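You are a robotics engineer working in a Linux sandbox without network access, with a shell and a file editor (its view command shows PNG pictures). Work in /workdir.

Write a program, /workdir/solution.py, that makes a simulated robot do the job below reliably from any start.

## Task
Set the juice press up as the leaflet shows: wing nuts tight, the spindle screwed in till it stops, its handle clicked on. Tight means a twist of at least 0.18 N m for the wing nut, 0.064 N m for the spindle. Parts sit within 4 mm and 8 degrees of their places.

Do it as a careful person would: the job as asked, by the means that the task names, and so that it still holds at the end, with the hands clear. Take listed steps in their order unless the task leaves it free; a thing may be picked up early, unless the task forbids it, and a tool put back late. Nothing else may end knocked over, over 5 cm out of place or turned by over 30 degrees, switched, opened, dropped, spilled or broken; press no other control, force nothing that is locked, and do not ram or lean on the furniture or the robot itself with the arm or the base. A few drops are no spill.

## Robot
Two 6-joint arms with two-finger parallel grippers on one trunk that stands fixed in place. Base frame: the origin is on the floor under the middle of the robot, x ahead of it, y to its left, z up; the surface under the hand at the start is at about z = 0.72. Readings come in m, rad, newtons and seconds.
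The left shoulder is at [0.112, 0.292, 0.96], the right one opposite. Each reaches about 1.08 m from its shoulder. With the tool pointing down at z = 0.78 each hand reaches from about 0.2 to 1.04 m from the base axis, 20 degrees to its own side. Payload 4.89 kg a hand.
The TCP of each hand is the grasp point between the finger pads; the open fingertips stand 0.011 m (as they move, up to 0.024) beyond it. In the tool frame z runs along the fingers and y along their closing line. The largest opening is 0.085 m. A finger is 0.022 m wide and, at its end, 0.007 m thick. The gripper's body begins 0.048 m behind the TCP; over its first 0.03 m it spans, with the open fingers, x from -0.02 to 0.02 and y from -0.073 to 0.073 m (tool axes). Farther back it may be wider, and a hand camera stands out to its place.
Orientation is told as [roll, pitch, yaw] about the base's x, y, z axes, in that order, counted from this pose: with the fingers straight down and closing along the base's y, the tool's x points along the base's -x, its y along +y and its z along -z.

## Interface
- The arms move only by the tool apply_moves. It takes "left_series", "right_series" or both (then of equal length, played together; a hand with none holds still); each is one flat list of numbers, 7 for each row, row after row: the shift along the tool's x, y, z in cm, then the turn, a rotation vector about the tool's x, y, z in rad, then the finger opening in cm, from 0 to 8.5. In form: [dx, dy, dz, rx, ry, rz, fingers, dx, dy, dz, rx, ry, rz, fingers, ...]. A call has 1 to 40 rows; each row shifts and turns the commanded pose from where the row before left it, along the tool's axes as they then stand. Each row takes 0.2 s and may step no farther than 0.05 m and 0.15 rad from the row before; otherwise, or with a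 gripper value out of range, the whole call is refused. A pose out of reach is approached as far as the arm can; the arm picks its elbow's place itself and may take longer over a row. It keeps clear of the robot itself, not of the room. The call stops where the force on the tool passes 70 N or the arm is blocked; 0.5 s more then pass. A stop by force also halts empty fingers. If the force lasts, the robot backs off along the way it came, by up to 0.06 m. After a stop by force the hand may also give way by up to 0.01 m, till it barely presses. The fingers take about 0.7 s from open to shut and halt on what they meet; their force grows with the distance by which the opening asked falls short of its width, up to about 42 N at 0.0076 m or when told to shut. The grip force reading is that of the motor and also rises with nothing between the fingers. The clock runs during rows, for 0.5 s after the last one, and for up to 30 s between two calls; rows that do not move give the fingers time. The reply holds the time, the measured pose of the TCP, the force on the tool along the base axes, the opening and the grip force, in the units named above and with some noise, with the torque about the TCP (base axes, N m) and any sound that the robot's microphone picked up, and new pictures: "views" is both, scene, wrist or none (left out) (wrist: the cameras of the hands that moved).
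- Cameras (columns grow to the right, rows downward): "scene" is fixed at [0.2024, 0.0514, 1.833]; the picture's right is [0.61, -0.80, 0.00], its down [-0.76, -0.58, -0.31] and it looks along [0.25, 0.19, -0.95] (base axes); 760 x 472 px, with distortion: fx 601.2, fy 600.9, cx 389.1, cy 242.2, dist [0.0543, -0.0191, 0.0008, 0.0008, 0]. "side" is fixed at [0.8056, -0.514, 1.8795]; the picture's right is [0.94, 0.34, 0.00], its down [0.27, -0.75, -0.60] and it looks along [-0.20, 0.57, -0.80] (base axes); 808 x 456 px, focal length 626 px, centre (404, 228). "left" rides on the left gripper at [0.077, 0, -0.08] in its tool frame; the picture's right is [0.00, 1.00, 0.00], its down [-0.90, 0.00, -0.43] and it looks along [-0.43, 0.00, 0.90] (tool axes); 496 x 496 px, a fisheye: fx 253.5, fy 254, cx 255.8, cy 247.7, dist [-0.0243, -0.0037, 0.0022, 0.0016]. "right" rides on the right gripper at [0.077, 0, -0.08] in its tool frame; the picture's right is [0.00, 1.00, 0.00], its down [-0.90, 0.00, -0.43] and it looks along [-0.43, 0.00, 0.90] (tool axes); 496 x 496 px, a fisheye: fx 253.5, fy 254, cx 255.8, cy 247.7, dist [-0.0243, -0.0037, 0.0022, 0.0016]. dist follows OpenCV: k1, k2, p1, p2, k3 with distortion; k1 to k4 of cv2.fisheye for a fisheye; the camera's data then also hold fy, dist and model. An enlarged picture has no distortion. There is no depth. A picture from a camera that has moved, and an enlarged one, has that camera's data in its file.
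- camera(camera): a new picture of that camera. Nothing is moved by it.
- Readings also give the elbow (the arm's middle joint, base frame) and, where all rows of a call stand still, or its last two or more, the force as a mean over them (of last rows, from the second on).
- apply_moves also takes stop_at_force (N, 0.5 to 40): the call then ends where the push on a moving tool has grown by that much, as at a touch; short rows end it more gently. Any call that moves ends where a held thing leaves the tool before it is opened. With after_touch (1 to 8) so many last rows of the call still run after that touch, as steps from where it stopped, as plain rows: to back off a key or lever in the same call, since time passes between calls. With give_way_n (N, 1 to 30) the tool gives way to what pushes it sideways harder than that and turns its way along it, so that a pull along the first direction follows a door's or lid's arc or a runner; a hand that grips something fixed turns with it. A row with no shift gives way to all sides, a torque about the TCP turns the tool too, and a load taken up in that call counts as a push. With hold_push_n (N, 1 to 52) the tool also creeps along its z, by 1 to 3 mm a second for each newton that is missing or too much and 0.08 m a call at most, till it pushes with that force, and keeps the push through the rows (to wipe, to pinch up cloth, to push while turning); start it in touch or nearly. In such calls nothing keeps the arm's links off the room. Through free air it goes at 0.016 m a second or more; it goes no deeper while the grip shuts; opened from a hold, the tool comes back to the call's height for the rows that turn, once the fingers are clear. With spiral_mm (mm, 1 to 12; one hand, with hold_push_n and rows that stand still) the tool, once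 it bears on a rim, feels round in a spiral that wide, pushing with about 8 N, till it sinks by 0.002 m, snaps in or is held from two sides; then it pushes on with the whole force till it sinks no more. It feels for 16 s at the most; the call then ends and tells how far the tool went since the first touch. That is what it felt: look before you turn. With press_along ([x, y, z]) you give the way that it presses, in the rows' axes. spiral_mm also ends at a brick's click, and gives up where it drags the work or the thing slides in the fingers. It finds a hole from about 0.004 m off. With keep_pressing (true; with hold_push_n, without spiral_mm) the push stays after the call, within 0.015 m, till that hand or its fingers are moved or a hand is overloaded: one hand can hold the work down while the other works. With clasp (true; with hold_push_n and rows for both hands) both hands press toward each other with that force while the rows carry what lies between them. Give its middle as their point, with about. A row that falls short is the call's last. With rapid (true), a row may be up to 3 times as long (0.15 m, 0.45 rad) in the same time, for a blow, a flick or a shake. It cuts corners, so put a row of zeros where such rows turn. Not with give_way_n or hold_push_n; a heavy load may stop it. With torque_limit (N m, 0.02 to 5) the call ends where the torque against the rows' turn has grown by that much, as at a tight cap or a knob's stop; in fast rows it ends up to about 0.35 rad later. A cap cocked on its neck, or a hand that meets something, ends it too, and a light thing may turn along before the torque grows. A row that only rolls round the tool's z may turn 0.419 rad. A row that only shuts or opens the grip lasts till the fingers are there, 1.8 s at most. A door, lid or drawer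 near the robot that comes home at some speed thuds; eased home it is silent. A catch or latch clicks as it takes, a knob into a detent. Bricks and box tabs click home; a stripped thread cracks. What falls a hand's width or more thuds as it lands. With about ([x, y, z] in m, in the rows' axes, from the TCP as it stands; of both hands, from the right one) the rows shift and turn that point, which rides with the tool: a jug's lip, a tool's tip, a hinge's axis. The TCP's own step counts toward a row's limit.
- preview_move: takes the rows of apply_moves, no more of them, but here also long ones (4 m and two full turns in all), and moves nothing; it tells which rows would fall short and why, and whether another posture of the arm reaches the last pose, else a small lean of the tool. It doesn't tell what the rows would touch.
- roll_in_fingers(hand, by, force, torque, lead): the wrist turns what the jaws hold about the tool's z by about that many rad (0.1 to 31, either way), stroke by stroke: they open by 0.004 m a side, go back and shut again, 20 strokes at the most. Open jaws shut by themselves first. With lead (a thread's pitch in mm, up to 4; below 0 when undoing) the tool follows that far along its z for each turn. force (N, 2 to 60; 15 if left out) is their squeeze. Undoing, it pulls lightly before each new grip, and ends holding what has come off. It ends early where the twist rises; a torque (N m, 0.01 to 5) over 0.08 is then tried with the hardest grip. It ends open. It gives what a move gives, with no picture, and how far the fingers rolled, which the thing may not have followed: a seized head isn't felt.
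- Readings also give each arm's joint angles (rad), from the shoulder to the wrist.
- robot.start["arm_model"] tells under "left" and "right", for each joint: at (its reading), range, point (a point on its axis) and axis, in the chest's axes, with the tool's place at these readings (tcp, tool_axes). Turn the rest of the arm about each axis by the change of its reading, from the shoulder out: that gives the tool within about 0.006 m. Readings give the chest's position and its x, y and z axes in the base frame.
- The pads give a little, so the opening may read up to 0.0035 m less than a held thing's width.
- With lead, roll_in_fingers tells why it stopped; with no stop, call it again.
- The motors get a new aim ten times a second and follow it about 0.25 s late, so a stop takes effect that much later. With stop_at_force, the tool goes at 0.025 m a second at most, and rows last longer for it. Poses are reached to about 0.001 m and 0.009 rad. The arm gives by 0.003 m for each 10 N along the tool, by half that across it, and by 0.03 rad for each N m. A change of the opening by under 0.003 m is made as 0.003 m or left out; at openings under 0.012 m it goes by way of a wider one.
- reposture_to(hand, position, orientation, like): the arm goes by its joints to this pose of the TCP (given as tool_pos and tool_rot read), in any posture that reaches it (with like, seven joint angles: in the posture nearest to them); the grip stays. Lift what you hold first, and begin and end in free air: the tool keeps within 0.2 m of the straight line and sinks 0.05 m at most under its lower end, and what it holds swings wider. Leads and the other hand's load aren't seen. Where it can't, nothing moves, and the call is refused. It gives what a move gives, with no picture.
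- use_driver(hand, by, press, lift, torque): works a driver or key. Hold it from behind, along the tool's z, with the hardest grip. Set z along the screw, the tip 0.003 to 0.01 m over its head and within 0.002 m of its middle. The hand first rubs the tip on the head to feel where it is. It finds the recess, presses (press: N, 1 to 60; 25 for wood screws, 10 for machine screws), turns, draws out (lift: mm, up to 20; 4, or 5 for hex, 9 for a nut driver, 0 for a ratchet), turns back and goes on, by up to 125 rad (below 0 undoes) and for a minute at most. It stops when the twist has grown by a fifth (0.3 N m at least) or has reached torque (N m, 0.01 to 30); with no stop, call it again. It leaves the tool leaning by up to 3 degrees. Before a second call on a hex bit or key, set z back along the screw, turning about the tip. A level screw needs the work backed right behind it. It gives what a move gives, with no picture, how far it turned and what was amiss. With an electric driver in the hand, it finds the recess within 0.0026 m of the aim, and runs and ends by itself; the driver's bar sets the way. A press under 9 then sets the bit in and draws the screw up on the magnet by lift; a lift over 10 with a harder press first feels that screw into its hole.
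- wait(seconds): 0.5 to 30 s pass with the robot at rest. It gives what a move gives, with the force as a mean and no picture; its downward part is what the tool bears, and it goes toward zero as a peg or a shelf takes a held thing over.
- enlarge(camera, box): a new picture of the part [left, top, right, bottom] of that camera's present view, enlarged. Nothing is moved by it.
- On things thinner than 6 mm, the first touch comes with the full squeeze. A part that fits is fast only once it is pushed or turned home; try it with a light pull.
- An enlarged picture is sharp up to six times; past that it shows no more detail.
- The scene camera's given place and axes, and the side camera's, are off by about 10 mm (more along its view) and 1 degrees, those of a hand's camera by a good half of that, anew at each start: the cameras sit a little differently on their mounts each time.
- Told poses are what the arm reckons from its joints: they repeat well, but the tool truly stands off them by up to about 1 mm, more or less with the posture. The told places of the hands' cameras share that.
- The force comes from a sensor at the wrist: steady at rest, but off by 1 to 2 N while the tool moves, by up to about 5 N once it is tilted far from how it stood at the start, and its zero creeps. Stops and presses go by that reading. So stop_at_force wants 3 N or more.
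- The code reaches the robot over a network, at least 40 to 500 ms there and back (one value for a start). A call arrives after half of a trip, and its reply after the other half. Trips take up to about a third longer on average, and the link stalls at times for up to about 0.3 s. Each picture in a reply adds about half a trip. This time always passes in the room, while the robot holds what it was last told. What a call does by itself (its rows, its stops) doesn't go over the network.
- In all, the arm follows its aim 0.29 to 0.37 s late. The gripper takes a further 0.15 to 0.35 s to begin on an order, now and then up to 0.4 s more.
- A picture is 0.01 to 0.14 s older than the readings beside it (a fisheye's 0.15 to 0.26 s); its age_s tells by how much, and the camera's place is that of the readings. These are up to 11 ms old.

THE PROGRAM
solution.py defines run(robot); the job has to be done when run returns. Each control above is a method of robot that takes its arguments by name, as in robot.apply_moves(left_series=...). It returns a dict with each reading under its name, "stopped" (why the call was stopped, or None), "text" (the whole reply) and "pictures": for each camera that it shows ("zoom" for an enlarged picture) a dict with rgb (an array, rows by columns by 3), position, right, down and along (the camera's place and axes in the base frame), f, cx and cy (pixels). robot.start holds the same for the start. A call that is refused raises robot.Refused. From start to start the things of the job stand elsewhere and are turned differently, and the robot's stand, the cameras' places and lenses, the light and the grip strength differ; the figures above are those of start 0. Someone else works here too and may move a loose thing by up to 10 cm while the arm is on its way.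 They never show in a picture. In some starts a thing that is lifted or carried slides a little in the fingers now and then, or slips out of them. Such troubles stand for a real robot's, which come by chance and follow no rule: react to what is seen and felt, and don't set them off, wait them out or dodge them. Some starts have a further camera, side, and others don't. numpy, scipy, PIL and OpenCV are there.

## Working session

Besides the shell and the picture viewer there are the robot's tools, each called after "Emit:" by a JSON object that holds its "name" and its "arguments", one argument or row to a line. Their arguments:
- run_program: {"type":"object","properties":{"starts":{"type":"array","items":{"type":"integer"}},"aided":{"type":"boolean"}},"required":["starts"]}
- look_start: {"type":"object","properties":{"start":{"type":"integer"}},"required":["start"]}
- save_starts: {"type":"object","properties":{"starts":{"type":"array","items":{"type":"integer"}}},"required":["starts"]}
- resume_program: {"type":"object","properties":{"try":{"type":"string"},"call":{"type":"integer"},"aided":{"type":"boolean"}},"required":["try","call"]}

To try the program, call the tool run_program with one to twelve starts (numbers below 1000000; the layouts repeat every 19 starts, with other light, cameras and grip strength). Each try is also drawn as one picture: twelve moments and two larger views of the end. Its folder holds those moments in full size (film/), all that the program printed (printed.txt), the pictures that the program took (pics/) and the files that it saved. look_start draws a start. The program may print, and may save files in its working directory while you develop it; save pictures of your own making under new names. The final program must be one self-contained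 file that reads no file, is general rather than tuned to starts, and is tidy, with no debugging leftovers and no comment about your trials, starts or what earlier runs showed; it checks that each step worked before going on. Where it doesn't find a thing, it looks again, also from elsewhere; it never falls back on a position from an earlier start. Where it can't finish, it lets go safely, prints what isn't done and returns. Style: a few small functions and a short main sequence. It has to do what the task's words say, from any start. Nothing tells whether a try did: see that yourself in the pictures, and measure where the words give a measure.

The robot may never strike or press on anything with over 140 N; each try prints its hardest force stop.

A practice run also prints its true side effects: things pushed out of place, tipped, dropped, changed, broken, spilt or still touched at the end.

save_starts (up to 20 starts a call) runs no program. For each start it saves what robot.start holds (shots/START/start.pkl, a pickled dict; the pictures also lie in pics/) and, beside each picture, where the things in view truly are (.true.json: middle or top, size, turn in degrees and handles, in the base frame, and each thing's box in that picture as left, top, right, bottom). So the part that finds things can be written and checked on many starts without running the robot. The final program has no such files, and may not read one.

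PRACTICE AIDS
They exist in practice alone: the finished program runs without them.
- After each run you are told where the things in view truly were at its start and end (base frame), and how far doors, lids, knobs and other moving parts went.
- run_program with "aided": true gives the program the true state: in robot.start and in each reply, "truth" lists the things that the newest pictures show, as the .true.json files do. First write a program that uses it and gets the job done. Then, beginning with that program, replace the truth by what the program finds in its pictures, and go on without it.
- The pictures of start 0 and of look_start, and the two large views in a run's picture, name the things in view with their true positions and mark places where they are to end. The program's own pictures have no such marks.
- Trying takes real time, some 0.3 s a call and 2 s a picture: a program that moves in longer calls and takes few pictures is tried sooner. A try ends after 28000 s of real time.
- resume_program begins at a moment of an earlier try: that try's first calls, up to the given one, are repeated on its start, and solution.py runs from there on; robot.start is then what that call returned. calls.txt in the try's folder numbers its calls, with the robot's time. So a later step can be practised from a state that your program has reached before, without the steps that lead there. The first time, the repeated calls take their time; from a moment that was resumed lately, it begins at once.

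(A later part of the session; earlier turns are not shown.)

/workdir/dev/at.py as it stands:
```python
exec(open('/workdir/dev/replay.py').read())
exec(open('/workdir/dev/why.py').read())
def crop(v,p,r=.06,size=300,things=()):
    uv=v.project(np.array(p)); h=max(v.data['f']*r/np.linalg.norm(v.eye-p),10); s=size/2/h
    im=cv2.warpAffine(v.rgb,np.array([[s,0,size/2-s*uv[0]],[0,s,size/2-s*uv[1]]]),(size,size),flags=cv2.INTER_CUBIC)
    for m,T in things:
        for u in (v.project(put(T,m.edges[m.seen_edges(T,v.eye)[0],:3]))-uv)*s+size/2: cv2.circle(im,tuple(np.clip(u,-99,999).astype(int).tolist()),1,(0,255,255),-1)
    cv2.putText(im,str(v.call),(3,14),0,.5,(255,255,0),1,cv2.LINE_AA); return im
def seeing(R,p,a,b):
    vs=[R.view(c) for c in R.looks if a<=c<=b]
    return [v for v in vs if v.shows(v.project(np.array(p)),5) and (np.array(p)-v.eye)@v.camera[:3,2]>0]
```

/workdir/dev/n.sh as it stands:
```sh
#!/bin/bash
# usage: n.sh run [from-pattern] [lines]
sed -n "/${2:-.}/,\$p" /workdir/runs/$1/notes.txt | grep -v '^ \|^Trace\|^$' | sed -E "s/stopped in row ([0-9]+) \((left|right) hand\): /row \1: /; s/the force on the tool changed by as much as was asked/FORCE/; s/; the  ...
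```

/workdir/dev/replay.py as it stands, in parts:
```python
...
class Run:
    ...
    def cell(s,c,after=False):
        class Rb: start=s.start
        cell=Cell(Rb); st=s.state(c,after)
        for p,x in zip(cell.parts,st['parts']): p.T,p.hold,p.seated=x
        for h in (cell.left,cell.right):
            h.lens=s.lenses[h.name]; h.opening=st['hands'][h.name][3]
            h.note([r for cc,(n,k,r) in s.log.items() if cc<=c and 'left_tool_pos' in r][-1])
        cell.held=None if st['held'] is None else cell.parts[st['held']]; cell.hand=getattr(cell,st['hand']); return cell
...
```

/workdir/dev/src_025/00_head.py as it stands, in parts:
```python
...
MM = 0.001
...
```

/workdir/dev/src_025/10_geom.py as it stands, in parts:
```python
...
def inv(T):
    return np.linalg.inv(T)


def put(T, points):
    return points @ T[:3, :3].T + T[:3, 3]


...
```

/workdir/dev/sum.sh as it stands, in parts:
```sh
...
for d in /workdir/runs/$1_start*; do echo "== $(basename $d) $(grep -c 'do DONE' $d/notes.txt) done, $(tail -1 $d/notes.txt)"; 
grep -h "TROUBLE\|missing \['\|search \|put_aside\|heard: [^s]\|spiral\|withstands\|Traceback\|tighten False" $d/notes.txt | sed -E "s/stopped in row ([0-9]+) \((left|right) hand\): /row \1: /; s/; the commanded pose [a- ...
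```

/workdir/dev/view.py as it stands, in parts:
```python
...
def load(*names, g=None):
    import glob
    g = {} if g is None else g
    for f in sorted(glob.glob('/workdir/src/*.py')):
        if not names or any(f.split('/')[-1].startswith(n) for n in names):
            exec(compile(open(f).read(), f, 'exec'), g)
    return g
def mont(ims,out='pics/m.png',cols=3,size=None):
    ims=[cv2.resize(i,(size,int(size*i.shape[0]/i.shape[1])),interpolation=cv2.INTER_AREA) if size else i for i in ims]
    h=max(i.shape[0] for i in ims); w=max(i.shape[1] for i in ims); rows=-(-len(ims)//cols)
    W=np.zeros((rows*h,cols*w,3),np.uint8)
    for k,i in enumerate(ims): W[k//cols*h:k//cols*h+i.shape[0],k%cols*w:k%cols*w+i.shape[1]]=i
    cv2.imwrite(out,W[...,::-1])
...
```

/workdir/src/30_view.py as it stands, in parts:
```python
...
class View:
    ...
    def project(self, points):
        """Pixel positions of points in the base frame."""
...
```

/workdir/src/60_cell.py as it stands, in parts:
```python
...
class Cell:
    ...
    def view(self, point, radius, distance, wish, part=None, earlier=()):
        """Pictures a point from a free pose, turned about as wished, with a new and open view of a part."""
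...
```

Emit:
{"name": "run_program", "arguments": {
  "starts": [70,71,72,73,74,75,76,77,78,79]
}}

```text
start 70: the program ran to its end; ended at 2508 s after 1164 calls; force stops 0; side effects: press spindle was dropped, not set down; press basket was dropped, not set down; picture: runs/026_start70/film.png
truly, at the start (base frame, m): juice beaker middle [0.566, 0.542, 0.741], turned 6.0 degrees; juice pan middle [0.707, 0.555, 0.732], turned -99.0 degrees; drain disc middle [0.527, 0.227, 0.73], turned -81.0 degrees; press basket middle [0.512, 0.342, 0.757], turned 29.0 degrees; pressing plate middle [0.651, 0.687, 0.736], turned 21.0 degrees; cross beam middle [0.809, 0.099, 0.751], turned 84.0 degrees; washer middle [0.555, 0.167, 0.738], turned -87.0 degrees; washer middle [0.559, 0.102, 0.738], turned -87.0 degrees; wing nut middle [0.831, 0.335, 0.728], turned -144.0 degrees; wing nut middle [0.648, 0.212, 0.736], turned 125.0 degrees; spindle middle [0.651, 0.046, 0.784], turned -87.0 degrees; press handle middle [0.566, 0.031, 0.737], turned 10.0 degrees
truly, at the end (base frame, m): juice beaker middle [0.635, 0.363, 0.753], turned -53.0 degrees; juice pan middle [0.711, 0.363, 0.794], turned -90.0 degrees; drain disc middle [0.726, 0.363, 0.791], turned 78.0 degrees; press basket middle [0.727, 0.364, 0.828], turned 14.0 degrees; pressing plate middle [0.726, 0.363, 0.865], turned -25.0 degrees; cross beam middle [0.726, 0.361, 0.928], turned 90.0 degrees; washer middle [0.725, 0.441, 0.932], turned -178.0 degrees; washer middle [0.725, 0.284, 0.932], turned -162.0 degrees; wing nut middle [0.725, 0.284, 0.944], turned -61.0 degrees; wing nut middle [0.725, 0.44, 0.944], turned -103.0 degrees; spindle middle [0.859, 0.471, 0.731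], turned 158.0 degrees; press handle middle [0.566, 0.031, 0.737], turned 10.0 degrees
drain disc, attempt 1: the arm did not arrive: dropped on purpose
drain disc, attempt 2: the drain disc is not in the hand
basket, attempt 1: the arm did not arrive: dropped on purpose
basket, attempt 2: the basket is not in the hand
wing nut, attempt 1: the arm did not arrive: dropped on purpose
wing nut, attempt 2: the wing nut is not in the hand
spindle, attempt 1: the arm did not arrive: dropped on purpose
spindle, attempt 2: the spindle is not in the hand
spindle, attempt 3: the arm did not arrive: stopped in row 13 (left hand): the force on the tool changed by as much as was asked; the commanded pose now lies on the row's line, as far along as the tool got
spindle, attempt 4: the arm did not arrive: stopped in row 9 (left hand): the force on the tool changed by as much as was asked; the commanded pose now lies on the row's line, as far along as the tool got
spindle, attempt 5: the hand did not come clear
spindle, attempt 6: the spindle was not found
spindle, attempt 7: the spindle was not found
spindle, attempt 8: the spindle was not found
spindle, attempt 9: the spindle was not found
spindle, attempt 10: the spindle was not found
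Stopped: the spindle could not be fitted. Not fitted: spindle, handle

start 71: the program ran to its end; ended at 1006 s after 539 calls; force stops 0; side effects: none; picture: runs/026_start71/film.png
truly, at the start (base frame, m): juice beaker middle [0.443, 0.576, 0.741], turned 157.0 degrees; juice pan middle [0.71, 0.478, 0.732], turned 27.0 degrees; drain disc middle [0.459, 0.177, 0.725], turned -170.0 degrees; press basket middle [0.424, 0.404, 0.757], turned 144.0 degrees; pressing plate middle [0.743, 0.637, 0.736], turned -126.0 degrees; cross beam middle [0.775, 0.113, 0.751], turned -77.0 degrees; washer middle [0.545, 0.132, 0.738], turned -90.0 degrees; washer middle [0.545, 0.067, 0.738], turned -90.0 degrees; wing nut middle [0.586, 0.182, 0.728], turned -67.0 degrees; wing nut middle [0.464, 0.097, 0.728], turned 170.0 degrees; spindle middle [0.635, 0.007, 0.784], turned -90.0 degrees; press handle middle [0.694, 0.141, 0.737], turned 87.0 degrees
truly, at the end (base frame, m): juice beaker middle [0.585, 0.311, 0.753], turned 131.0 degrees; juice pan middle [0.662, 0.312, 0.794], turned -88.0 degrees; drain disc middle [0.676, 0.312, 0.791], turned -21.0 degrees; press basket middle [0.29, 0.476, 0.764], turned 159.0 degrees; pressing plate middle [0.743, 0.637, 0.736], turned -126.0 degrees; cross beam middle [0.406, 0.331, 0.733], turned -90.0 degrees; washer middle [0.545, 0.132, 0.738], turned -90.0 degrees; washer middle [0.545, 0.067, 0.738], turned -90.0 degrees; wing nut middle [0.586, 0.182, 0.728], turned -67.0 degrees; wing nut middle [0.464, 0.097, 0.728], turned 170.0 degrees; spindle middle [0.635, 0.007, 0.784], turned -90.0 degrees; press handle middle [0.694, 0.141, 0.737], turned 87.0 degrees
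basket, attempt 1: the arm did not arrive: dropped on purpose
basket, attempt 2: the basket is not in the hand
basket, attempt 3: the basket was not found
basket, attempt 4: the basket was not found
basket, attempt 5: the basket was not found
basket, attempt 6: the basket was not found
basket, attempt 7: the basket was not found
Stopped: the basket could not be fitted. Not fitted: basket, pressing plate, cross beam, washer, washer, wing nut, wing nut, spindle, handle

start 72: the program ran to its end; ended at 1503 s after 607 calls; force stops 0; side effects: none; picture: runs/026_start72/film.png
truly, at the start (base frame, m): juice beaker middle [0.596, 0.522, 0.741], turned -78.0 degrees; juice pan middle [0.863, 0.513, 0.732], turned 0.0 degrees; drain disc middle [0.719, 0.06, 0.733], turned 170.0 degrees; press basket middle [0.587, 0.205, 0.757], turned 57.0 degrees; pressing plate middle [0.421, 0.405, 0.736], turned -159.0 degrees; cross beam middle [0.89, 0.022, 0.751], turned -90.0 degrees; washer middle [0.645, 0.082, 0.738], turned -90.0 degrees; washer middle [0.645, 0.017, 0.738], turned -90.0 degrees; wing nut middle [0.886, 0.198, 0.728], turned 138.0 degrees; wing nut middle [0.846, 0.05, 0.736], turned -71.0 degrees; spindle middle [0.735, -0.043, 0.784], turned -90.0 degrees; press handle middle [0.523, -0.035, 0.729], turned 137.0 degrees
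truly, at the end (base frame, m): juice beaker middle [0.685, 0.262, 0.753], turned 31.0 degrees; juice pan middle [0.761, 0.262, 0.794], turned -91.0 degrees; drain disc middle [0.775, 0.262, 0.791], turned 75.0 degrees; press basket middle [0.776, 0.262, 0.828], turned 86.0 degrees; pressing plate middle [0.777, 0.262, 0.865], turned -100.0 degrees; cross beam middle [0.775, 0.261, 0.928], turned 90.0 degrees; washer middle [0.774, 0.34, 0.932], turned -2.0 degrees; washer middle [0.775, 0.184, 0.932], turned -118.0 degrees; wing nut middle [0.775, 0.34, 0.944], turned 59.0 degrees; wing nut middle [0.775, 0.184, 0.944], turned 50.0 degrees; spindle middle [0.775, 0.261, 0.939], turned -58.0 degrees; press handle middle [0.775, 0.261, 0.993], turned -90.0 degrees
beaker, attempt 1: the arm did not arrive: dropped on purpose
beaker, attempt 2: the beaker is not in the hand
washer, attempt 1: the arm did not arrive: dropped on purpose
washer, attempt 2: the washer is not in the hand
spindle, attempt 1: the arm did not arrive: dropped on purpose
spindle, attempt 2: the spindle is not in the hand
handle, attempt 1: the arm did not arrive: dropped on purpose
handle, attempt 2: the handle is not in the hand
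The juice press is set up.

start 73: the program ran to its end; ended at 231 s after 92 calls; force stops 0; side effects: none; picture: runs/026_start73/film.png
truly, at the start (base frame, m): juice beaker middle [0.574, 0.413, 0.741], turned -45.0 degrees; juice pan middle [0.708, 0.391, 0.732], turned -84.0 degrees; drain disc middle [0.545, -0.094, 0.733], turned 165.0 degrees; press basket middle [0.424, 0.315, 0.757], turned 134.0 degrees; pressing plate middle [0.651, 0.525, 0.736], turned -124.0 degrees; cross beam middle [0.711, -0.016, 0.741], turned 168.0 degrees; washer middle [0.545, 0.032, 0.738], turned -90.0 degrees; washer middle [0.545, -0.033, 0.738], turned -90.0 degrees; wing nut middle [0.395, -0.117, 0.728], turned 114.0 degrees; wing nut middle [0.526, 0.303, 0.728], turned 176.0 degrees; spindle middle [0.635, -0.093, 0.784], turned -90.0 degrees; press handle middle [0.793, 0.165, 0.729], turned 73.0 degrees
truly, at the end (base frame, m): juice beaker middle [0.601, 0.194, 0.757], turned -161.0 degrees; juice pan middle [0.708, 0.391, 0.732], turned -84.0 degrees; drain disc middle [0.545, -0.094, 0.733], turned 165.0 degrees; press basket middle [0.424, 0.315, 0.757], turned 134.0 degrees; pressing plate middle [0.651, 0.525, 0.736], turned -124.0 degrees; cross beam middle [0.711, -0.016, 0.741], turned 168.0 degrees; washer middle [0.545, 0.032, 0.738], turned -90.0 degrees; washer middle [0.545, -0.033, 0.738], turned -90.0 degrees; wing nut middle [0.395, -0.117, 0.728], turned 114.0 degrees; wing nut middle [0.526, 0.303, 0.728], turned 176.0 degrees; spindle middle [0.635, -0.093, 0.784], turned -90.0 degrees; press handle middle [0.793, 0.165, 0.729], turned 73.0 degrees
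beaker, attempt 1: the arm did not arrive: dropped on purpose
beaker, attempt 2: the beaker is not in the hand
beaker, attempt 3: the beaker cannot be reached
beaker, attempt 4: the beaker cannot be reached
beaker, attempt 5: the beaker cannot be reached
beaker, attempt 6: the beaker cannot be reached
beaker, attempt 7: the beaker cannot be reached
Stopped: the beaker could not be fitted. Not fitted: beaker, pan, drain disc, basket, pressing plate, cross beam, washer, washer, wing nut, wing nut, spindle, handle

start 74: the program ran to its end; ended at 2919 s after 1228 calls; force stops 0; side effects: none; picture: runs/026_start74/film.png
truly, at the start (base frame, m): juice beaker middle [0.448, 0.486, 0.741], turned 103.0 degrees; juice pan middle [0.657, 0.398, 0.732], turned -87.0 degrees; drain disc middle [0.657, 0.067, 0.733], turned 49.0 degrees; press basket middle [0.383, 0.329, 0.757], turned 54.0 degrees; pressing plate middle [0.703, 0.529, 0.736], turned -170.0 degrees; cross beam middle [0.693, 0.045, 0.745], turned -119.0 degrees; washer middle [0.481, 0.031, 0.738], turned -90.0 degrees; washer middle [0.481, -0.034, 0.738], turned -90.0 degrees; wing nut middle [0.851, -0.101, 0.728], turned -35.0 degrees; wing nut middle [0.52, 0.026, 0.736], turned 60.0 degrees; spindle middle [0.571, -0.094, 0.784], turned -90.0 degrees; press handle middle [0.467, 0.125, 0.729], turned -86.0 degrees; parts board middle [0.604, -0.03, 0.74], turned -90.0 degrees; cone sieve middle [0.57, -0.214, 0.76], turned 89.0 degrees
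truly, at the end (base frame, m): juice beaker middle [0.534, 0.212, 0.753], turned 76.0 degrees; juice pan middle [0.612, 0.212, 0.794], turned -89.0 degrees; drain disc middle [0.627, 0.212, 0.791], turned -8.0 degrees; press basket middle [0.627, 0.212, 0.828], turned 24.0 degrees; pressing plate middle [0.626, 0.211, 0.865], turned -82.0 degrees; cross beam middle [0.625, 0.212, 0.928], turned -90.0 degrees; washer middle [0.624, 0.29, 0.932], turned -75.0 degrees; washer middle [0.625, 0.133, 0.932], turned 180.0 degrees; wing nut middle [0.625, 0.134, 0.944], turned 49.0 degrees; wing nut middle [0.625, 0.29, 0.944], turned 64.0 degrees; spindle middle [0.646, 0.094, 0.731], turned -86.0 degrees; press handle middle [0.467, 0.125, 0.729], turned -86.0 degrees
beaker, attempt 1: the arm did not arrive: dropped on purpose
beaker, attempt 2: the beaker is not in the hand
beaker, attempt 3: the arm did not arrive: stopped in row 10 (left hand): the held thing left the tool; the commanded pose is now the measured one
beaker, attempt 4: the beaker is not in the hand
drain disc, attempt 1: the arm did not arrive: stopped in row 23 (left hand): the held thing left the tool; the commanded pose is now the measured one
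drain disc, attempt 2: the cross beam is not in the hand
drain disc, attempt 3: the arm did not arrive: dropped on purpose
drain disc, attempt 4: the drain disc is not in the hand
pressing plate, attempt 1: the arm did not arrive: dropped on purpose
pressing plate, attempt 2: the pressing plate is not in the hand
washer, attempt 1: the washer is not in the hand
wing nut, attempt 1: the arm did not arrive: stopped in row 7 (left hand): the held thing left the tool; the commanded pose is now the measured one
wing nut, attempt 2: the wing nut is not in the hand
spindle, attempt 1: the arm did not arrive: dropped on purpose
spindle, attempt 2: the spindle is not in the hand
spindle, attempt 3: the hand did not come clear
spindle, attempt 4: the spindle was not found
spindle, attempt 5: the spindle was not found
spindle, attempt 6: the spindle was not found
spindle, attempt 7: the spindle was not found
spindle, attempt 8: the spindle was not found
Stopped: the spindle could not be fitted. Not fitted: spindle, handle

start 75: the program ran to its end; ended at 1526 s after 555 calls; force stops 0; side effects: none; picture: runs/026_start75/film.png
truly, at the start (base frame, m): juice beaker middle [0.434, 0.304, 0.741], turned 15.0 degrees; juice pan middle [0.663, 0.475, 0.732], turned -123.0 degrees; drain disc middle [0.365, 0.121, 0.725], turned 123.0 degrees; press basket middle [0.352, 0.547, 0.757], turned 143.0 degrees; pressing plate middle [0.487, 0.434, 0.736], turned 161.0 degrees; cross beam middle [0.786, -0.045, 0.744], turned 7.0 degrees; washer middle [0.495, 0.082, 0.738], turned -90.0 degrees; washer middle [0.495, 0.017, 0.738], turned -90.0 degrees; wing nut middle [0.6, -0.084, 0.729], turned 165.0 degrees; wing nut middle [0.536, 0.151, 0.73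], turned 88.0 degrees; spindle middle [0.585, -0.043, 0.784], turned -90.0 degrees; press handle middle [0.349, 0.003, 0.729], turned 142.0 degrees; cone sieve middle [0.57, -0.164, 0.76], turned 89.0 degrees; parts board middle [0.617, 0.022, 0.74], turned -90.0 degrees; auger middle [0.49, -0.214, 0.76], turned -96.0 degrees; mill seal middle [0.66, -0.14, 0.76], turned -13.0 degrees
truly, at the end (base frame, m): juice beaker middle [0.534, 0.262, 0.753], turned -1.0 degrees; juice pan middle [0.612, 0.262, 0.794], turned -90.0 degrees; drain disc middle [0.627, 0.262, 0.791], turned -167.0 degrees; press basket middle [0.627, 0.262, 0.828], turned 88.0 degrees; pressing plate middle [0.626, 0.262, 0.865], turned -140.0 degrees; cross beam middle [0.626, 0.261, 0.928], turned 90.0 degrees; washer middle [0.625, 0.34, 0.932], turned -165.0 degrees; washer middle [0.625, 0.184, 0.932], turned 180.0 degrees; wing nut middle [0.603, -0.084, 0.728], turned -160.0 degrees; wing nut middle [0.625, 0.34, 0.944], turned 61.0 degrees; spindle middle [0.585, -0.043, 0.784], turned -90.0 degrees; press handle middle [0.349, 0.003, 0.729], turned 142.0 degrees
beaker, attempt 1: the arm did not arrive: dropped on purpose
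beaker, attempt 2: the beaker is not in the hand
pan, attempt 1: the arm did not arrive: dropped on purpose
pan, attempt 2: the pan is not in the hand
drain disc, attempt 1: the arm did not arrive: dropped on purpose
drain disc, attempt 2: the drain disc is not in the hand
basket, attempt 1: the arm did not arrive: dropped on purpose
basket, attempt 2: the basket is not in the hand
wing nut, attempt 1: the wing nut did not come free
wing nut, attempt 2: the wing nut is not in the hand
wing nut, attempt 3: the wing nut cannot be reached
wing nut, attempt 4: the wing nut cannot be reached
wing nut, attempt 5: the wing nut cannot be reached
wing nut, attempt 6: the wing nut cannot be reached
wing nut, attempt 7: the wing nut cannot be reached
Stopped: the wing nut could not be fitted. Not fitted: wing nut, spindle, handle

start 76: the program ran to its end; ended at 1732 s after 753 calls; force stops 0; side effects: none; picture: runs/026_start76/film.png
truly, at the start (base frame, m): juice beaker middle [0.422, 0.456, 0.741], turned -54.0 degrees; juice pan middle [0.624, 0.44, 0.732], turned 19.0 degrees; drain disc middle [0.379, 0.183, 0.725], turned -52.0 degrees; press basket middle [0.324, 0.316, 0.757], turned 106.0 degrees; pressing plate middle [0.552, 0.585, 0.736], turned -8.0 degrees; cross beam middle [0.69, 0.022, 0.751], turned -90.0 degrees; washer middle [0.445, 0.082, 0.738], turned -90.0 degrees; washer middle [0.445, 0.017, 0.738], turned -90.0 degrees; wing nut middle [0.68, 0.162, 0.728], turned 125.0 degrees; wing nut middle [0.563, -0.079, 0.736], turned 1.0 degrees; spindle middle [0.535, -0.043, 0.784], turned -90.0 degrees; press handle middle [0.678, 0.264, 0.729], turned 69.0 degrees; parts board middle [0.568, 0.022, 0.74], turned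 -90.0 degrees; cone sieve middle [0.52, -0.164, 0.76], turned 89.0 degrees; mill seal middle [0.61, -0.14, 0.76], turned -13.0 degrees
truly, at the end (base frame, m): juice beaker middle [0.484, 0.262, 0.753], turned -20.0 degrees; juice pan middle [0.561, 0.263, 0.794], turned -89.0 degrees; drain disc middle [0.575, 0.262, 0.791], turned -8.0 degrees; press basket middle [0.576, 0.262, 0.828], turned -99.0 degrees; pressing plate middle [0.575, 0.262, 0.865], turned -85.0 degrees; cross beam middle [0.575, 0.262, 0.928], turned 90.0 degrees; washer middle [0.574, 0.34, 0.932], turned -154.0 degrees; washer middle [0.575, 0.184, 0.932], turned -178.0 degrees; wing nut middle [0.575, 0.34, 0.944], turned 79.0 degrees; wing nut middle [0.575, 0.184, 0.944], turned -136.0 degrees; spindle middle [0.575, 0.262, 0.939], turned -33.0 degrees; press handle middle [0.708, 0.216, 0.729], turned -101.0 degrees
beaker, attempt 1: the arm did not arrive: dropped on purpose
beaker, attempt 2: the beaker is not in the hand
pan, attempt 1: the arm did not arrive: stopped in row 7 (left hand): the held thing left the tool; the commanded pose is now the measured one
pan, attempt 2: the pan is not in the hand
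basket, attempt 1: the basket slid in the fingers
washer, attempt 1: the arm did not arrive: dropped on purpose
washer, attempt 2: the washer is not in the hand
wing nut, attempt 1: the arm did not arrive: dropped on purpose
wing nut, attempt 2: the wing nut is not in the hand
spindle, attempt 1: the arm did not arrive: dropped on purpose
spindle, attempt 2: the spindle is not in the hand
handle, attempt 1: the arm did not arrive: dropped on purpose
handle, attempt 2: the handle is not in the hand
handle, attempt 3: the handle cannot be reached
handle, attempt 4: the handle cannot be reached
handle, attempt 5: the handle cannot be reached
handle, attempt 6: the handle cannot be reached
handle, attempt 7: the handle cannot be reached
Stopped: the handle could not be fitted. Not fitted: handle

start 77: the program ran to its end; ended at 1133 s after 543 calls; force stops 0; side effects: none; picture: runs/026_start77/film.png
truly, at the start (base frame, m): juice beaker middle [0.436, 0.496, 0.741], turned 162.0 degrees; juice pan middle [0.7, 0.5, 0.732], turned -95.0 degrees; drain disc middle [0.601, 0.16, 0.733], turned -26.0 degrees; press basket middle [0.395, 0.344, 0.757], turned -108.0 degrees; pressing plate middle [0.562, 0.518, 0.736], turned -16.0 degrees; cross beam middle [0.709, 0.007, 0.746], turned -8.0 degrees; washer middle [0.495, 0.132, 0.738], turned -90.0 degrees; washer middle [0.495, 0.067, 0.738], turned -90.0 degrees; wing nut middle [0.358, -0.02, 0.728], turned 179.0 degrees; wing nut middle [0.362, 0.182, 0.728], turned 51.0 degrees; spindle middle [0.585, 0.007, 0.784], turned -90.0 degrees; press handle middle [0.739, 0.228, 0.729], turned -112.0 degrees; cone sieve middle [0.57, -0.114, 0.76], turned 89.0 degrees; auger middle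 [0.49, -0.164, 0.76], turned -96.0 degrees; mill seal middle [0.66, -0.09, 0.76], turned -13.0 degrees; parts board middle [0.618, 0.072, 0.74], turned -90.0 degrees
truly, at the end (base frame, m): juice beaker middle [0.535, 0.312, 0.753], turned 85.0 degrees; juice pan middle [0.612, 0.312, 0.794], turned -90.0 degrees; drain disc middle [0.626, 0.312, 0.791], turned -161.0 degrees; press basket middle [0.627, 0.311, 0.828], turned -15.0 degrees; pressing plate middle [0.626, 0.311, 0.865], turned -61.0 degrees; cross beam middle [0.625, 0.311, 0.928], turned -90.0 degrees; washer middle [0.625, 0.389, 0.932], turned -149.0 degrees; washer middle [0.626, 0.234, 0.932], turned -164.0 degrees; wing nut middle [0.625, 0.234, 0.944], turned -118.0 degrees; wing nut middle [0.625, 0.39, 0.944], turned 78.0 degrees; spindle middle [0.625, 0.311, 0.939], turned 150.0 degrees; press handle middle [0.625, 0.311, 0.993], turned -90.0 degrees
pressing plate, attempt 1: the arm did not arrive: dropped on purpose
pressing plate, attempt 2: the pressing plate is not in the hand
spindle, attempt 1: the arm did not arrive: dropped on purpose
spindle, attempt 2: the spindle is not in the hand
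The juice press is set up.

start 78: the program ran to its end; ended at 2809 s after 662 calls; force stops 0; side effects: none; picture: runs/026_start78/film.png
truly, at the start (base frame, m): juice beaker middle [0.422, 0.52, 0.741], turned 93.0 degrees; juice pan middle [0.734, 0.385, 0.732], turned -97.0 degrees; drain disc middle [0.44, 0.033, 0.725], turned 154.0 degrees; press basket middle [0.401, 0.276, 0.757], turned 131.0 degrees; pressing plate middle [0.743, 0.502, 0.736], turned -89.0 degrees; cross beam middle [0.485, -0.033, 0.742], turned 121.0 degrees; washer middle [0.526, 0.04, 0.738], turned -89.0 degrees; washer middle [0.527, -0.025, 0.738], turned -89.0 degrees; wing nut middle [0.735, -0.09, 0.736], turned -103.0 degrees; wing nut middle [0.541, 0.187, 0.729], turned 163.0 degrees; spindle middle [0.618, -0.084, 0.784], turned -89.0 degrees; press handle middle [0.681, 0.062, 0.737], turned 39.0 degrees
truly, at the end (base frame, m): juice beaker middle [0.584, 0.212, 0.753], turned 154.0 degrees; juice pan middle [0.662, 0.212, 0.794], turned -90.0 degrees; drain disc middle [0.676, 0.211, 0.791], turned -176.0 degrees; press basket middle [0.676, 0.212, 0.828], turned 133.0 degrees; pressing plate middle [0.675, 0.212, 0.865], turned -30.0 degrees; cross beam middle [0.675, 0.212, 0.928], turned 90.0 degrees; washer middle [0.106, 0.122, 0.047], turned -124.0 degrees; washer middle [0.527, -0.025, 0.738], turned -89.0 degrees; wing nut middle [0.735, -0.09, 0.736], turned -103.0 degrees; wing nut middle [0.541, 0.187, 0.729], turned 163.0 degrees; spindle middle [0.618, -0.084, 0.784], turned -89.0 degrees; press handle middle [0.681, 0.062, 0.737], turned 39.0 degrees
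drain disc, attempt 1: the arm did not arrive: dropped on purpose
drain disc, attempt 2: the cross beam is not in the hand
washer, attempt 1: the arm did not arrive: dropped on purpose
washer, attempt 2: the washer is not in the hand
washer, attempt 3: the washer was not found
washer, attempt 4: the washer was not found
washer, attempt 5: the washer was not found
washer, attempt 6: the washer was not found
washer, attempt 7: the washer was not found
Stopped: the washer could not be fitted. Not fitted: washer, washer, wing nut, wing nut, spindle, handle

start 79: the program ran to its end; ended at 2079 s after 829 calls; force stops 0; side effects: none; picture: runs/026_start79/film.png
truly, at the start (base frame, m): juice beaker middle [0.491, 0.372, 0.741], turned -82.0 degrees; juice pan middle [0.718, 0.438, 0.732], turned 83.0 degrees; drain disc middle [0.401, -0.04, 0.725], turned -136.0 degrees; press basket middle [0.382, 0.423, 0.757], turned 160.0 degrees; pressing plate middle [0.541, 0.52, 0.736], turned -94.0 degrees; cross beam middle [0.498, 0.076, 0.747], turned -10.0 degrees; washer middle [0.545, 0.082, 0.739], turned -90.0 degrees; washer middle [0.545, 0.017, 0.738], turned -90.0 degrees; wing nut middle [0.877, -0.019, 0.728], turned 22.0 degrees; wing nut middle [0.797, 0.213, 0.728], turned -93.0 degrees; spindle middle [0.635, -0.043, 0.784], turned -90.0 degrees; press handle middle [0.453, 0.21, 0.729], turned 90.0 degrees; cone sieve middle [0.62, -0.164, 0.76], turned 89.0 degrees; auger middle [0.54, -0.214, 0.76], turned -96.0 degrees; parts board middle [0.668, 0.022, 0.74], turned -90.0 degrees; mill seal middle [0.71, -0.14, 0.76], turned -13.0 degrees
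truly, at the end (base frame, m): juice beaker middle [0.585, 0.262, 0.753], turned -131.0 degrees; juice pan middle [0.662, 0.262, 0.794], turned -89.0 degrees; drain disc middle [0.676, 0.261, 0.791], turned -47.0 degrees; press basket middle [0.676, 0.261, 0.828], turned -51.0 degrees; pressing plate middle [0.675, 0.261, 0.865], turned -96.0 degrees; cross beam middle [0.675, 0.262, 0.928], turned -90.0 degrees; washer middle [0.675, 0.185, 0.932], turned -179.0 degrees; washer middle [0.675, 0.34, 0.932], turned 31.0 degrees; wing nut middle [0.675, 0.184, 0.944], turned 44.0 degrees; wing nut middle [0.675, 0.34, 0.944], turned -104.0 degrees; spindle middle [0.675, 0.262, 0.939], turned 29.0 degrees; press handle middle [0.675, 0.262, 0.993], turned -90.0 degrees
drain disc, attempt 1: the arm did not arrive: dropped on purpose
drain disc, attempt 2: the drain disc is not in the hand
basket, attempt 1: the basket slid in the fingers
basket, attempt 2: the basket is no longer there
pressing plate, attempt 1: the arm did not arrive: dropped on purpose
pressing plate, attempt 2: the pressing plate is not in the hand
wing nut, attempt 1: the wing nut did not come free
wing nut, attempt 2: the wing nut is not in the hand
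spindle, attempt 1: the spindle slid in the fingers
The juice press is set up.
```

```bash
cd /workdir; W=160 dev/n.sh 026_start70 "DROPPED spindle" 22; echo; W=160 dev/n.sh 026_start74 "DROPPED spindle" 14; echo; grep -h "DROPPED" runs/026_start7[01]/notes.txt
```

```text
[584 1336s]    DROPPED spindle <-26.3,-106.0,266.8 l0.6 y-81> 16 24 thud
[585 1337s]    carry TROUBLE the arm did not arrive: dropped on purpose
[590 1356s]      ! {stop_at_force: 12} row 13: FORCE[] F [-1.4,-1.4,2.4] M [0.02,-0.3,0.06]
[590 1356s]    find TROUBLE the arm did not arrive: row 13: FORCE
[593 1365s]      ! {stop_at_force: 12} row 9: FORCE[] F [-1.9,-0.5,4.2] M [0.05,-0.21,0.06]
[593 1365s]    find TROUBLE the arm did not arrive: row 9: FORCE
[612 1443s]  take_stock <-44.0,-249.9,-0.9 l0.0 y3>
[624 1503s]    search spindle <-9.1,-241.7,13.7 l84.0 y-61> cpu 9s
[624 1503s]   find spindle <-9.1,-241.7,13.7 l84.0 y-61> 0.658 cpu 11s
[627 1512s]   approach Grip(w11 c2.0 tilt60) <-9.2,-241.7,14.0 l84.1 y-61> 0.703 lean 25
[632 1522s]   close_on gap 10.8 F [0.0,-0.6,-0.4] off [0.3,-0.5,1.0]
[634 1525s]   hold <-8.3,-242.2,34.4 l84.3 y-61> moved [-0.0,-0.8,-0.1] [0.2,-0.2,0.2] 0.673 gap 10.8 F [-0.3,-0.9,-1.7]
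[636 1531s]    hold <0.9,-0.7,236.7 l0.3 y-45> moved [0.3,-0.4,0.3] [0.1,-0.1,0.0] 0.637 gap 10.8 F [-2.6,1.6,3.9]
[636 1531s]   carry <0.0,-0.9,174.0 l0.0 y-45> 0.406 lean 60
[638 1540s]   lower <0.0,-1.2,172.6 l0.2 y-45> gap 10.8 F [-2.4,1.0,3.7]
[640 1542s]      ! {stop_at_force: 8} row 3: FORCE[] F [-2.6,0.8,3.0] M [0.36,-0.44,0.33]
[640 1542s]    release TROUBLE the hand did not come clear
[643 1550s]      ! {} None [heard: thud] F [-0.7,0.1,2.6] M [0.1,-0.19,0.05]
[747 1738s]     search TROUBLE the spindle was not found
[849 1924s]     search TROUBLE the spindle was not found
[947 2102s]     search TROUBLE the spindle was not found
[965 2134s]  take_stock <-44.2,-249.8,-0.7 l0.0 y3>

[702 1865s]    DROPPED spindle <-29.7,-162.0,266.0 l1.1 y56> 13 24 thud
[703 1866s]    carry TROUBLE the arm did not arrive: dropped on purpose
[712 1893s]   find spindle <-33.2,-209.0,12.3 l87.4 y-171> 0.615
[715 1902s]   approach Grip(w11 c2.5 tilt72) <-33.5,-209.1,13.0 l87.8 y-171> 0.719 lean 20
[720 1912s]   close_on gap 10.9 F [1.5,-0.4,0.3] off [0.6,-0.3,0.1]
[722 1915s]   hold <-32.4,-209.1,33.5 l88.2 y-171> moved [0.0,1.1,0.3] [-0.1,-0.4,-0.2] 0.793 gap 10.9 F [1.1,-0.2,-1.2]
[724 1924s]    hold <-0.4,-1.6,236.6 l0.2 y-45> moved [0.1,-1.4,-0.0] [-0.1,0.1,0.0] 0.674 gap 10.9 F [-6.3,0.0,-1.6]
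[724 1924s]   carry <0.9,-0.4,174.0 l0.0 y-45> 0.401 lean 72
[726 1932s]   lower <1.4,-0.4,172.7 l0.1 y-45> gap 10.9 F [-6.4,0.3,-1.8]
[728 1935s]      ! {stop_at_force: 8} row 4: FORCE[] F [-6.5,0.1,-1.7] M [0.02,-0.15,0.44]
[728 1935s]    release TROUBLE the hand did not come clear
[731 1942s]      ! {} None [heard: thud,thud] F [-2.9,0.6,-0.2] M [-0.06,-0.31,0.11]
[839 2155s]     search TROUBLE the spindle was not found
[857 2189s]  take_stock <-21.7,-242.0,-0.0 l0.0 y-0>

[81 197s]    DROPPED drain disc <-170.4,-117.1,210.6 l7.9 y15> 8 25 thud
[124 290s]    DROPPED basket <-84.9,-7.2,130.9 l0.5 y0> 7 12 None
[275 645s]     DROPPED wing nut <-239.5,-44.8,113.9 l89.9 y120> 7 11 thud
[584 1336s]    DROPPED spindle <-26.3,-106.0,266.8 l0.6 y-81> 16 24 thud
[103 218s]    DROPPED basket <0.8,-0.6,130.2 l0.3 y0> 10 13 None
```

```bash
cd /workdir; W=160 dev/n.sh 026_start71 "DROPPED basket" 6; echo; W=160 dev/n.sh 026_start73 "DROPPED beaker" 8; echo; grep -n "wing nut" runs/026_start75/notes.txt | head -30 | cut -c1-150; echo;  W=160 dev/n.sh 026_start76 "DROPPED handle" 8
```

```text
[103 218s]    DROPPED basket <0.8,-0.6,130.2 l0.3 y0> 10 13 None
[104 219s]    carry TROUBLE the arm did not arrive: dropped on purpose
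[121 274s]    search basket <134.7,-120.7,84.5 l70.7 y89>
[121 274s]   find basket <134.7,-120.7,84.5 l70.7 y89> 0.956 cpu 10s
[121 274s]   approach None <134.7,-120.7,84.5 l70.7 y89> 0.956 lean 7
[121 274s]   put_aside False basket <134.7,-120.7,84.5 l70.7 y89>

[37 92s]    DROPPED beaker <-91.3,0.0,99.9 l0.3 y-90> 15 19 thud
[38 94s]    carry TROUBLE the arm did not arrive: dropped on purpose
[42 102s]  shut_in False handle <117.6,-47.1,0.3 l0.0 y73>
[47 113s]   find beaker <-80.0,1.3,33.8 l79.4 y17> 0.477
[47 113s]   approach None <-80.0,1.3,33.8 l79.4 y17> 0.477 lean 6
[47 113s]   put_aside False beaker <-80.0,1.3,33.8 l79.4 y17>
[51 123s]   find beaker <-80.3,2.1,34.8 l82.2 y17> 0.569
[51 123s]   approach None <-80.3,2.1,34.8 l82.2 y17> 0.569 lean 6

125:[347 942s]   find wing nut <-98.9,-110.3,9.3 l87.7 y87> 0.633
127:[351 978s]    find wing nut <-99.3,-110.6,9.5 l88.1 y87> 0.694
135:[367 1023s]   put_aside True wing nut <-238.8,-45.3,9.1 l90.0 y120> cpu 87s
136:[372 1030s]   find wing nut <-239.6,-45.0,9.3 l90.1 y119> 0.675
145:[391 1076s]   confirm wing nut <-0.1,78.5,222.0 l0.2 y89> 0.678
183:[478 1277s]   confirm wing nut <0.1,78.5,214.9 l0.0 y61> 0.639
184:[478 1277s] do DONE wing nut cpu 94s
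185:[484 1289s]   find wing nut <-28.4,-355.5,8.8 l83.8 y165> 0.765
187:[484 1289s]   put_aside False wing nut <-28.4,-355.5,8.8 l83.8 y165>
188:[488 1301s]   find wing nut <-28.3,-355.6,8.5 l83.7 y165> 0.77
190:[492 1337s]    find wing nut <-28.3,-355.6,8.9 l83.4 y165> 0.763
196:[505 1371s]    put_aside TROUBLE the wing nut did not come free
197:[514 1395s]   find wing nut <-19.0,-355.8,8.9 l90.6 y-160> 0.871
199:[514 1395s]   put_aside False wing nut <-19.0,-355.8,8.9 l90.6 y-160> cpu 8s
200:[514 1395s]   fit_on TROUBLE the wing nut cannot be reached
201:[520 1417s]   find wing nut <-19.1,-355.6,8.1 l90.1 y-160> 0.633
203:[520 1417s]   put_aside False wing nut <-19.1,-355.6,8.1 l90.1 y-160>
204:[520 1417s]   fit_on TROUBLE the wing nut cannot be reached
206:[542 1476s]   find wing nut <-19.2,-356.0,9.1 l89.3 y-160> 0.808
208:[542 1476s]   put_aside False wing nut <-19.2,-356.0,9.1 l89.3 y-160>
209:[542 1476s]   fit_on TROUBLE the wing nut cannot be reached
210:[548 1496s]   find wing nut <-19.1,-356.0,8.7 l89.4 y-160> 0.853
212:[548 1496s]   put_aside False wing nut <-19.1,-356.0,8.7 l89.4 y-160>
213:[548 1496s]   fit_on TROUBLE the wing nut cannot be reached
214:[554 1514s]   find wing nut <-19.0,-356.0,8.9 l89.4 y-160> 0.848
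216:[554 1514s]   put_aside False wing nut <-19.0,-356.0,8.9 l89.4 y-160>
217:[554 1514s]   fit_on TROUBLE the wing nut cannot be reached
218:[554 1514s]  do TROUBLE the wing nut could not be fitted

[690 1559s]    DROPPED handle <1.2,1.0,320.6 l0.2 y90> 11 14 thud
[691 1560s]    carry TROUBLE the arm did not arrive: dropped on purpose
[708 1631s]    search handle <132.7,-45.0,-0.4 l0.0 y78> cpu 11s
[708 1631s]   find handle <132.7,-45.0,-0.4 l0.0 y78> 0.768 cpu 13s
[708 1631s]   approach None <132.7,-45.0,-0.4 l0.0 y78> 0.768 lean 13
[708 1631s]   put_aside False handle <132.7,-45.0,-0.4 l0.0 y78>
[712 1640s]   find handle <132.8,-45.2,-0.4 l0.0 y79> 0.744
[712 1640s]   approach None <132.8,-45.2,-0.4 l0.0 y79> 0.744 lean 0
```

```bash
cd /workdir; export OMP_NUM_THREADS=1 OPENBLAS_NUM_THREADS=1; sed -n 185,199p runs/026_start75/notes.txt | cut -c1-200 | sed -E "s/stopped in row ([0-9]+) \((left|right) hand\): /row \1: /; s/; the commanded pose [a-z' ,]*//"; grep -n "wing nut\|close_on\|approach" runs/025_start56/notes.txt | sed -n '/35[0-9]\.[0-9],/,+6p' | head -12 | cut -c1-160; cat > /tmp/c.py <<'EOF'
exec(open('/workdir/dev/at.py').read())
R=Run('026_start75'); cell=R.cell(492,True); p=cell.parts[10] if abs(put(inv(R.F),cell.parts[10].middle)[1]+.355)<.03 else cell.parts[11]
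vs=seeing(R,p.middle,484,514); print([v.call for v in vs])
mont([crop(v,p.middle,.04,300) for v in vs][:12],cols=4,size=300)
EOF
python /tmp/c.py
```

```text
[484 1289s]   find wing nut <-28.4,-355.5,8.8 l83.8 y165> 0.765
[484 1289s]   approach None <-28.4,-355.5,8.8 l83.8 y165> 0.765 lean 6
[484 1289s]   put_aside False wing nut <-28.4,-355.5,8.8 l83.8 y165>
[488 1301s]   find wing nut <-28.3,-355.6,8.5 l83.7 y165> 0.77
[488 1301s]   approach None <-28.3,-355.6,8.5 l83.7 y165> 0.77 lean 6
[492 1337s]    find wing nut <-28.3,-355.6,8.9 l83.4 y165> 0.763
[495 1352s]    approach Grip(w34.4 c5.5 tilt90) <-28.0,-355.2,9.7 l83.4 y165> 0.712 lean 7
[499 1363s]       ! apply_moves {'stop_at_force': 3} row 6: the force on the tool changed by as much as was asked
[504 1369s]     hold <-25.8,-352.7,6.0 l80.2 y161> moved [-2.0, -3.1, 5.7] [2.6, -2.5, 3.2] 0.679 gap 16.7 F [-2.0, 0.4, 8.6]
[504 1369s]    close_on gap 16.7 F [-2.0, 0.4, 8.6] off [-2.7, -2.2, 7.7]
[505 1371s]      ! apply_moves {'stop_at_force': 20} row 4: the held thing left the tool[] F [-0.5, 0.6, -0.5] M [-0.06, -0.04, -0.0
[505 1371s]    put_aside TROUBLE the wing nut did not come free
[514 1395s]   find wing nut <-19.0,-355.8,8.9 l90.6 y-160> 0.871
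[514 1395s]   approach None <-19.0,-355.8,8.9 l90.6 y-160> 0.871 lean 6
[514 1395s]   put_aside False wing nut <-19.0,-355.8,8.9 l90.6 y-160> cpu 8s
164:[405 938s]   find wing nut <-28.4,-356.0,8.4 l83.4 y165> 0.733
165:[405 938s]   approach None <-28.4,-356.0,8.4 l83.4 y165> 0.733 lean 6
166:[405 938s]   put_aside False wing nut <-28.4,-356.0,8.4 l83.4 y165>
167:[409 949s]   find wing nut <-28.6,-356.0,8.3 l83.6 y165> 0.747
168:[409 949s]   approach None <-28.6,-356.0,8.3 l83.6 y165> 0.747 lean 6
169:[413 984s]    find wing nut <-28.5,-356.0,8.5 l83.4 y165> 0.735
170:[416 997s]    approach Grip(w34.4 c5.5 tilt90) <-28.4,-355.9,8.6 l83.2 y165> 0.713 lean 7
176:[435 1034s]   find wing nut <-20.8,-355.3,8.5 l83.6 y-166> 0.69
177:[435 1034s]   approach None <-20.8,-355.3,8.5 l83.6 y-166> 0.69 lean 0
178:[439 1069s]    find wing nut <-20.7,-355.3,8.2 l83.5 y-166> 0.672
179:[442 1078s]    approach Grip(w37.6 c1.8 tilt90) <-20.7,-355.1,8.2 l82.1 y-166> 0.725 lean 7
181:[449 1092s]    close_on gap 37.9 F [-0.3, 0.7, 2.5] off [0.5, 0.2, -0.1]
[484, 486, 488, 490, 492, 495, 501, 504, 507, 512, 514]
```

View /workdir/pics/m.png

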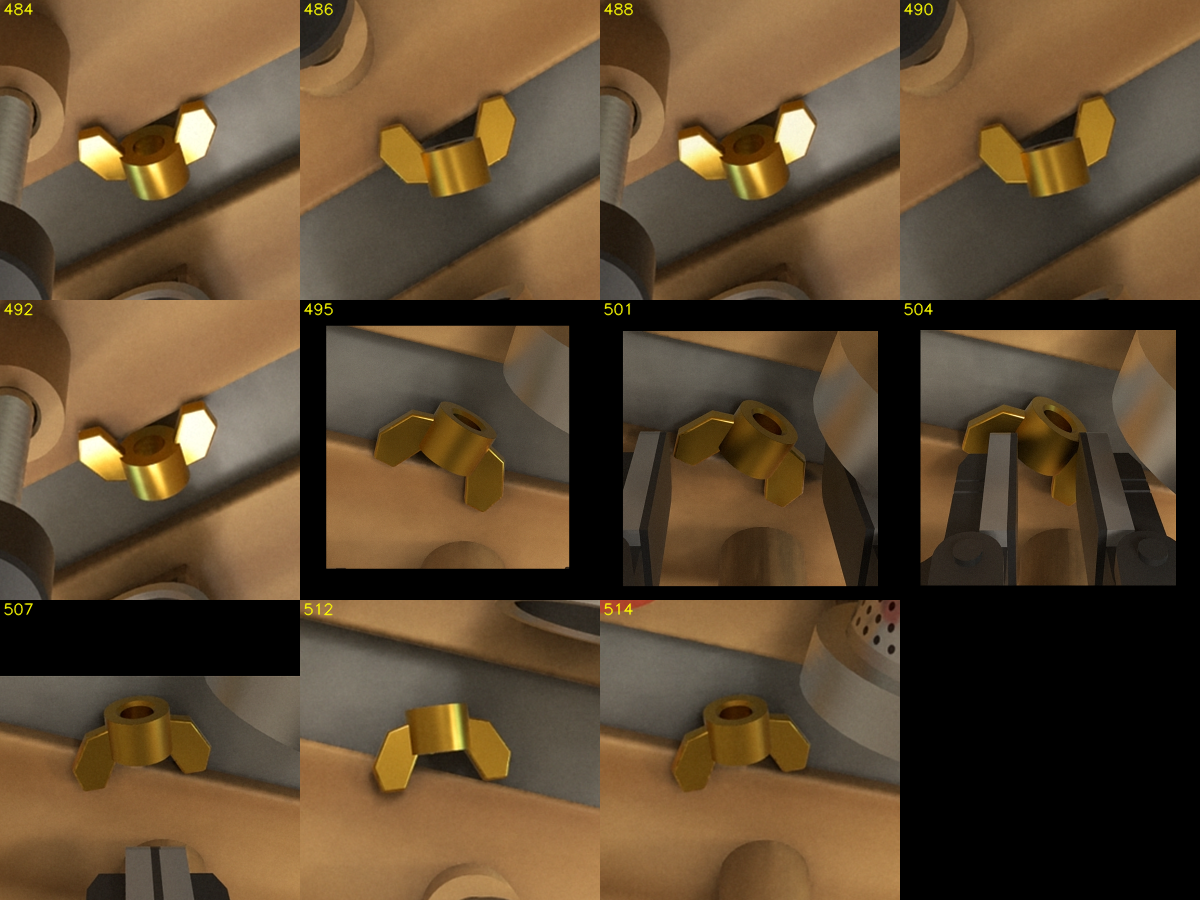

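```bash
cd /workdir; export OMP_NUM_THREADS=1 OPENBLAS_NUM_THREADS=1; cat > /tmp/c.py <<'EOF'
exec(open('/workdir/dev/at.py').read())
R=Run('026_start75'); p=put(R.F,np.array([0,-.44,.03]))
vs=seeing(R,p,0,560); print([(v.call,(put(inv(R.F),v.eye)*1e3).round()) for v in vs])
EOF
python /tmp/c.py; ls shots/18/pics 2>/dev/null | head; python - <<'EOF'
import json,glob
for n in (18,3):
  seen={}
  for f in glob.glob(f'/workdir/shots/{n}/**/*.true.json',recursive=True):
    d=json.load(open(f))
    for t in (d if isinstance(d,list) else d['things']): seen[t['name']]=t
  for k,t in seen.items():
    if not any(w in k for w in ('juice','drain','press','washer','wing','cross','spindle')) or 'frame' in k: print(n,k,{a:b for a,b in t.items() if a not in ('name','box')})
EOF
```

```text
[(3, array([-234.,  -46.,  538.])), (12, array([-233., -191.,  461.])), (14, array([ -18., -253.,  460.])), (65, array([-57., 180., 416.])), (71, array([-237., -196.,  464.])), (73, array([ -22., -260.,  463.])), (158, array([ 26.,  86., 179.])), (161, array([ 26.,  86., 198.])), (163, array([ 50.,  75., 202.])), (187, array([-222.,  -35.,  356.])), (484, array([  44., -216.,  253.])), (488, array([  44., -215.,  253.])), (492, array([  44., -216.,  254.])), (530, array([-237., -196.,  464.])), (532, array([ -22., -260.,  463.]))]
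000_left.json
000_left.png
000_left.true.json
000_right.json
000_right.png
000_right.true.json
000_scene.json
000_scene.png
000_scene.true.json
000_side.json
18 cone sieve {'centre': [0.57, -0.164, 0.76], 'size': [0.054, 0.054, 0.088], 'yaw': 89.0, 'tilt': 90, 'foot_top_z': [0.733, 0.787]}
18 parts board {'centre': [0.617, 0.022, 0.74], 'size': [0.2, 0.305, 0.04], 'yaw': -90.0, 'tilt': 0, 'foot_top_z': [0.72, 0.76]}
18 auger {'centre': [0.49, -0.214, 0.76], 'size': [0.032, 0.032, 0.188], 'yaw': -96.0, 'tilt': 90, 'foot_top_z': [0.744, 0.776]}
3 parts board {'centre': [0.668, 0.022, 0.74], 'size': [0.2, 0.305, 0.04], 'yaw': -90.0, 'tilt': 0, 'foot_top_z': [0.72, 0.76]}
```

```bash
cd /workdir; export OMP_NUM_THREADS=1 OPENBLAS_NUM_THREADS=1; cat > /tmp/c.py <<'EOF'
exec(open('/workdir/dev/at.py').read())
R=Run('026_start75'); ims=[]
def ortho(v,z,R,x0=-220,x1=220,y0=-620,y1=-280,s=1.45):
    xs,ys=np.meshgrid(np.arange(x0,x1,1/s),np.arange(y1,y0,-1/s)); P=put(R.F,np.c_[xs.ravel(),ys.ravel(),np.full(xs.size,z)]*MM)
    im=cv2.remap(v.rgb,v.project(P).reshape(*xs.shape,2).astype(np.float32),None,cv2.INTER_LINEAR)
    for x in range(-200,x1,50): cv2.line(im,(int((x-x0)*s),0),(int((x-x0)*s),8),(0,255,255),1); cv2.putText(im,str(x),(int((x-x0)*s)-12,20),0,.35,(0,255,255))
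    for y in range(-600,y1,50): cv2.line(im,(0,int((y1-y)*s)),(8,int((y1-y)*s)),(0,255,255),1); cv2.putText(im,str(y),(10,int((y1-y)*s)+4),0,.35,(0,255,255))
    return im
a=[ortho(R.view(14),30,R),ortho(R.view(12),30,R)]
R2=Run('026_start77'); R3=Run('026_start74')
b=[ortho([v for v in seeing(r,put(r.F,np.array([0,-.44,.03])),10,16)][-1],30,r) for r in (R2,R3)]
cv2.imwrite('/workdir/pics/m.png',np.vstack([np.hstack(a),np.hstack(b)])[...,::-1])
EOF
python /tmp/c.py
```

```text
(no output)
```

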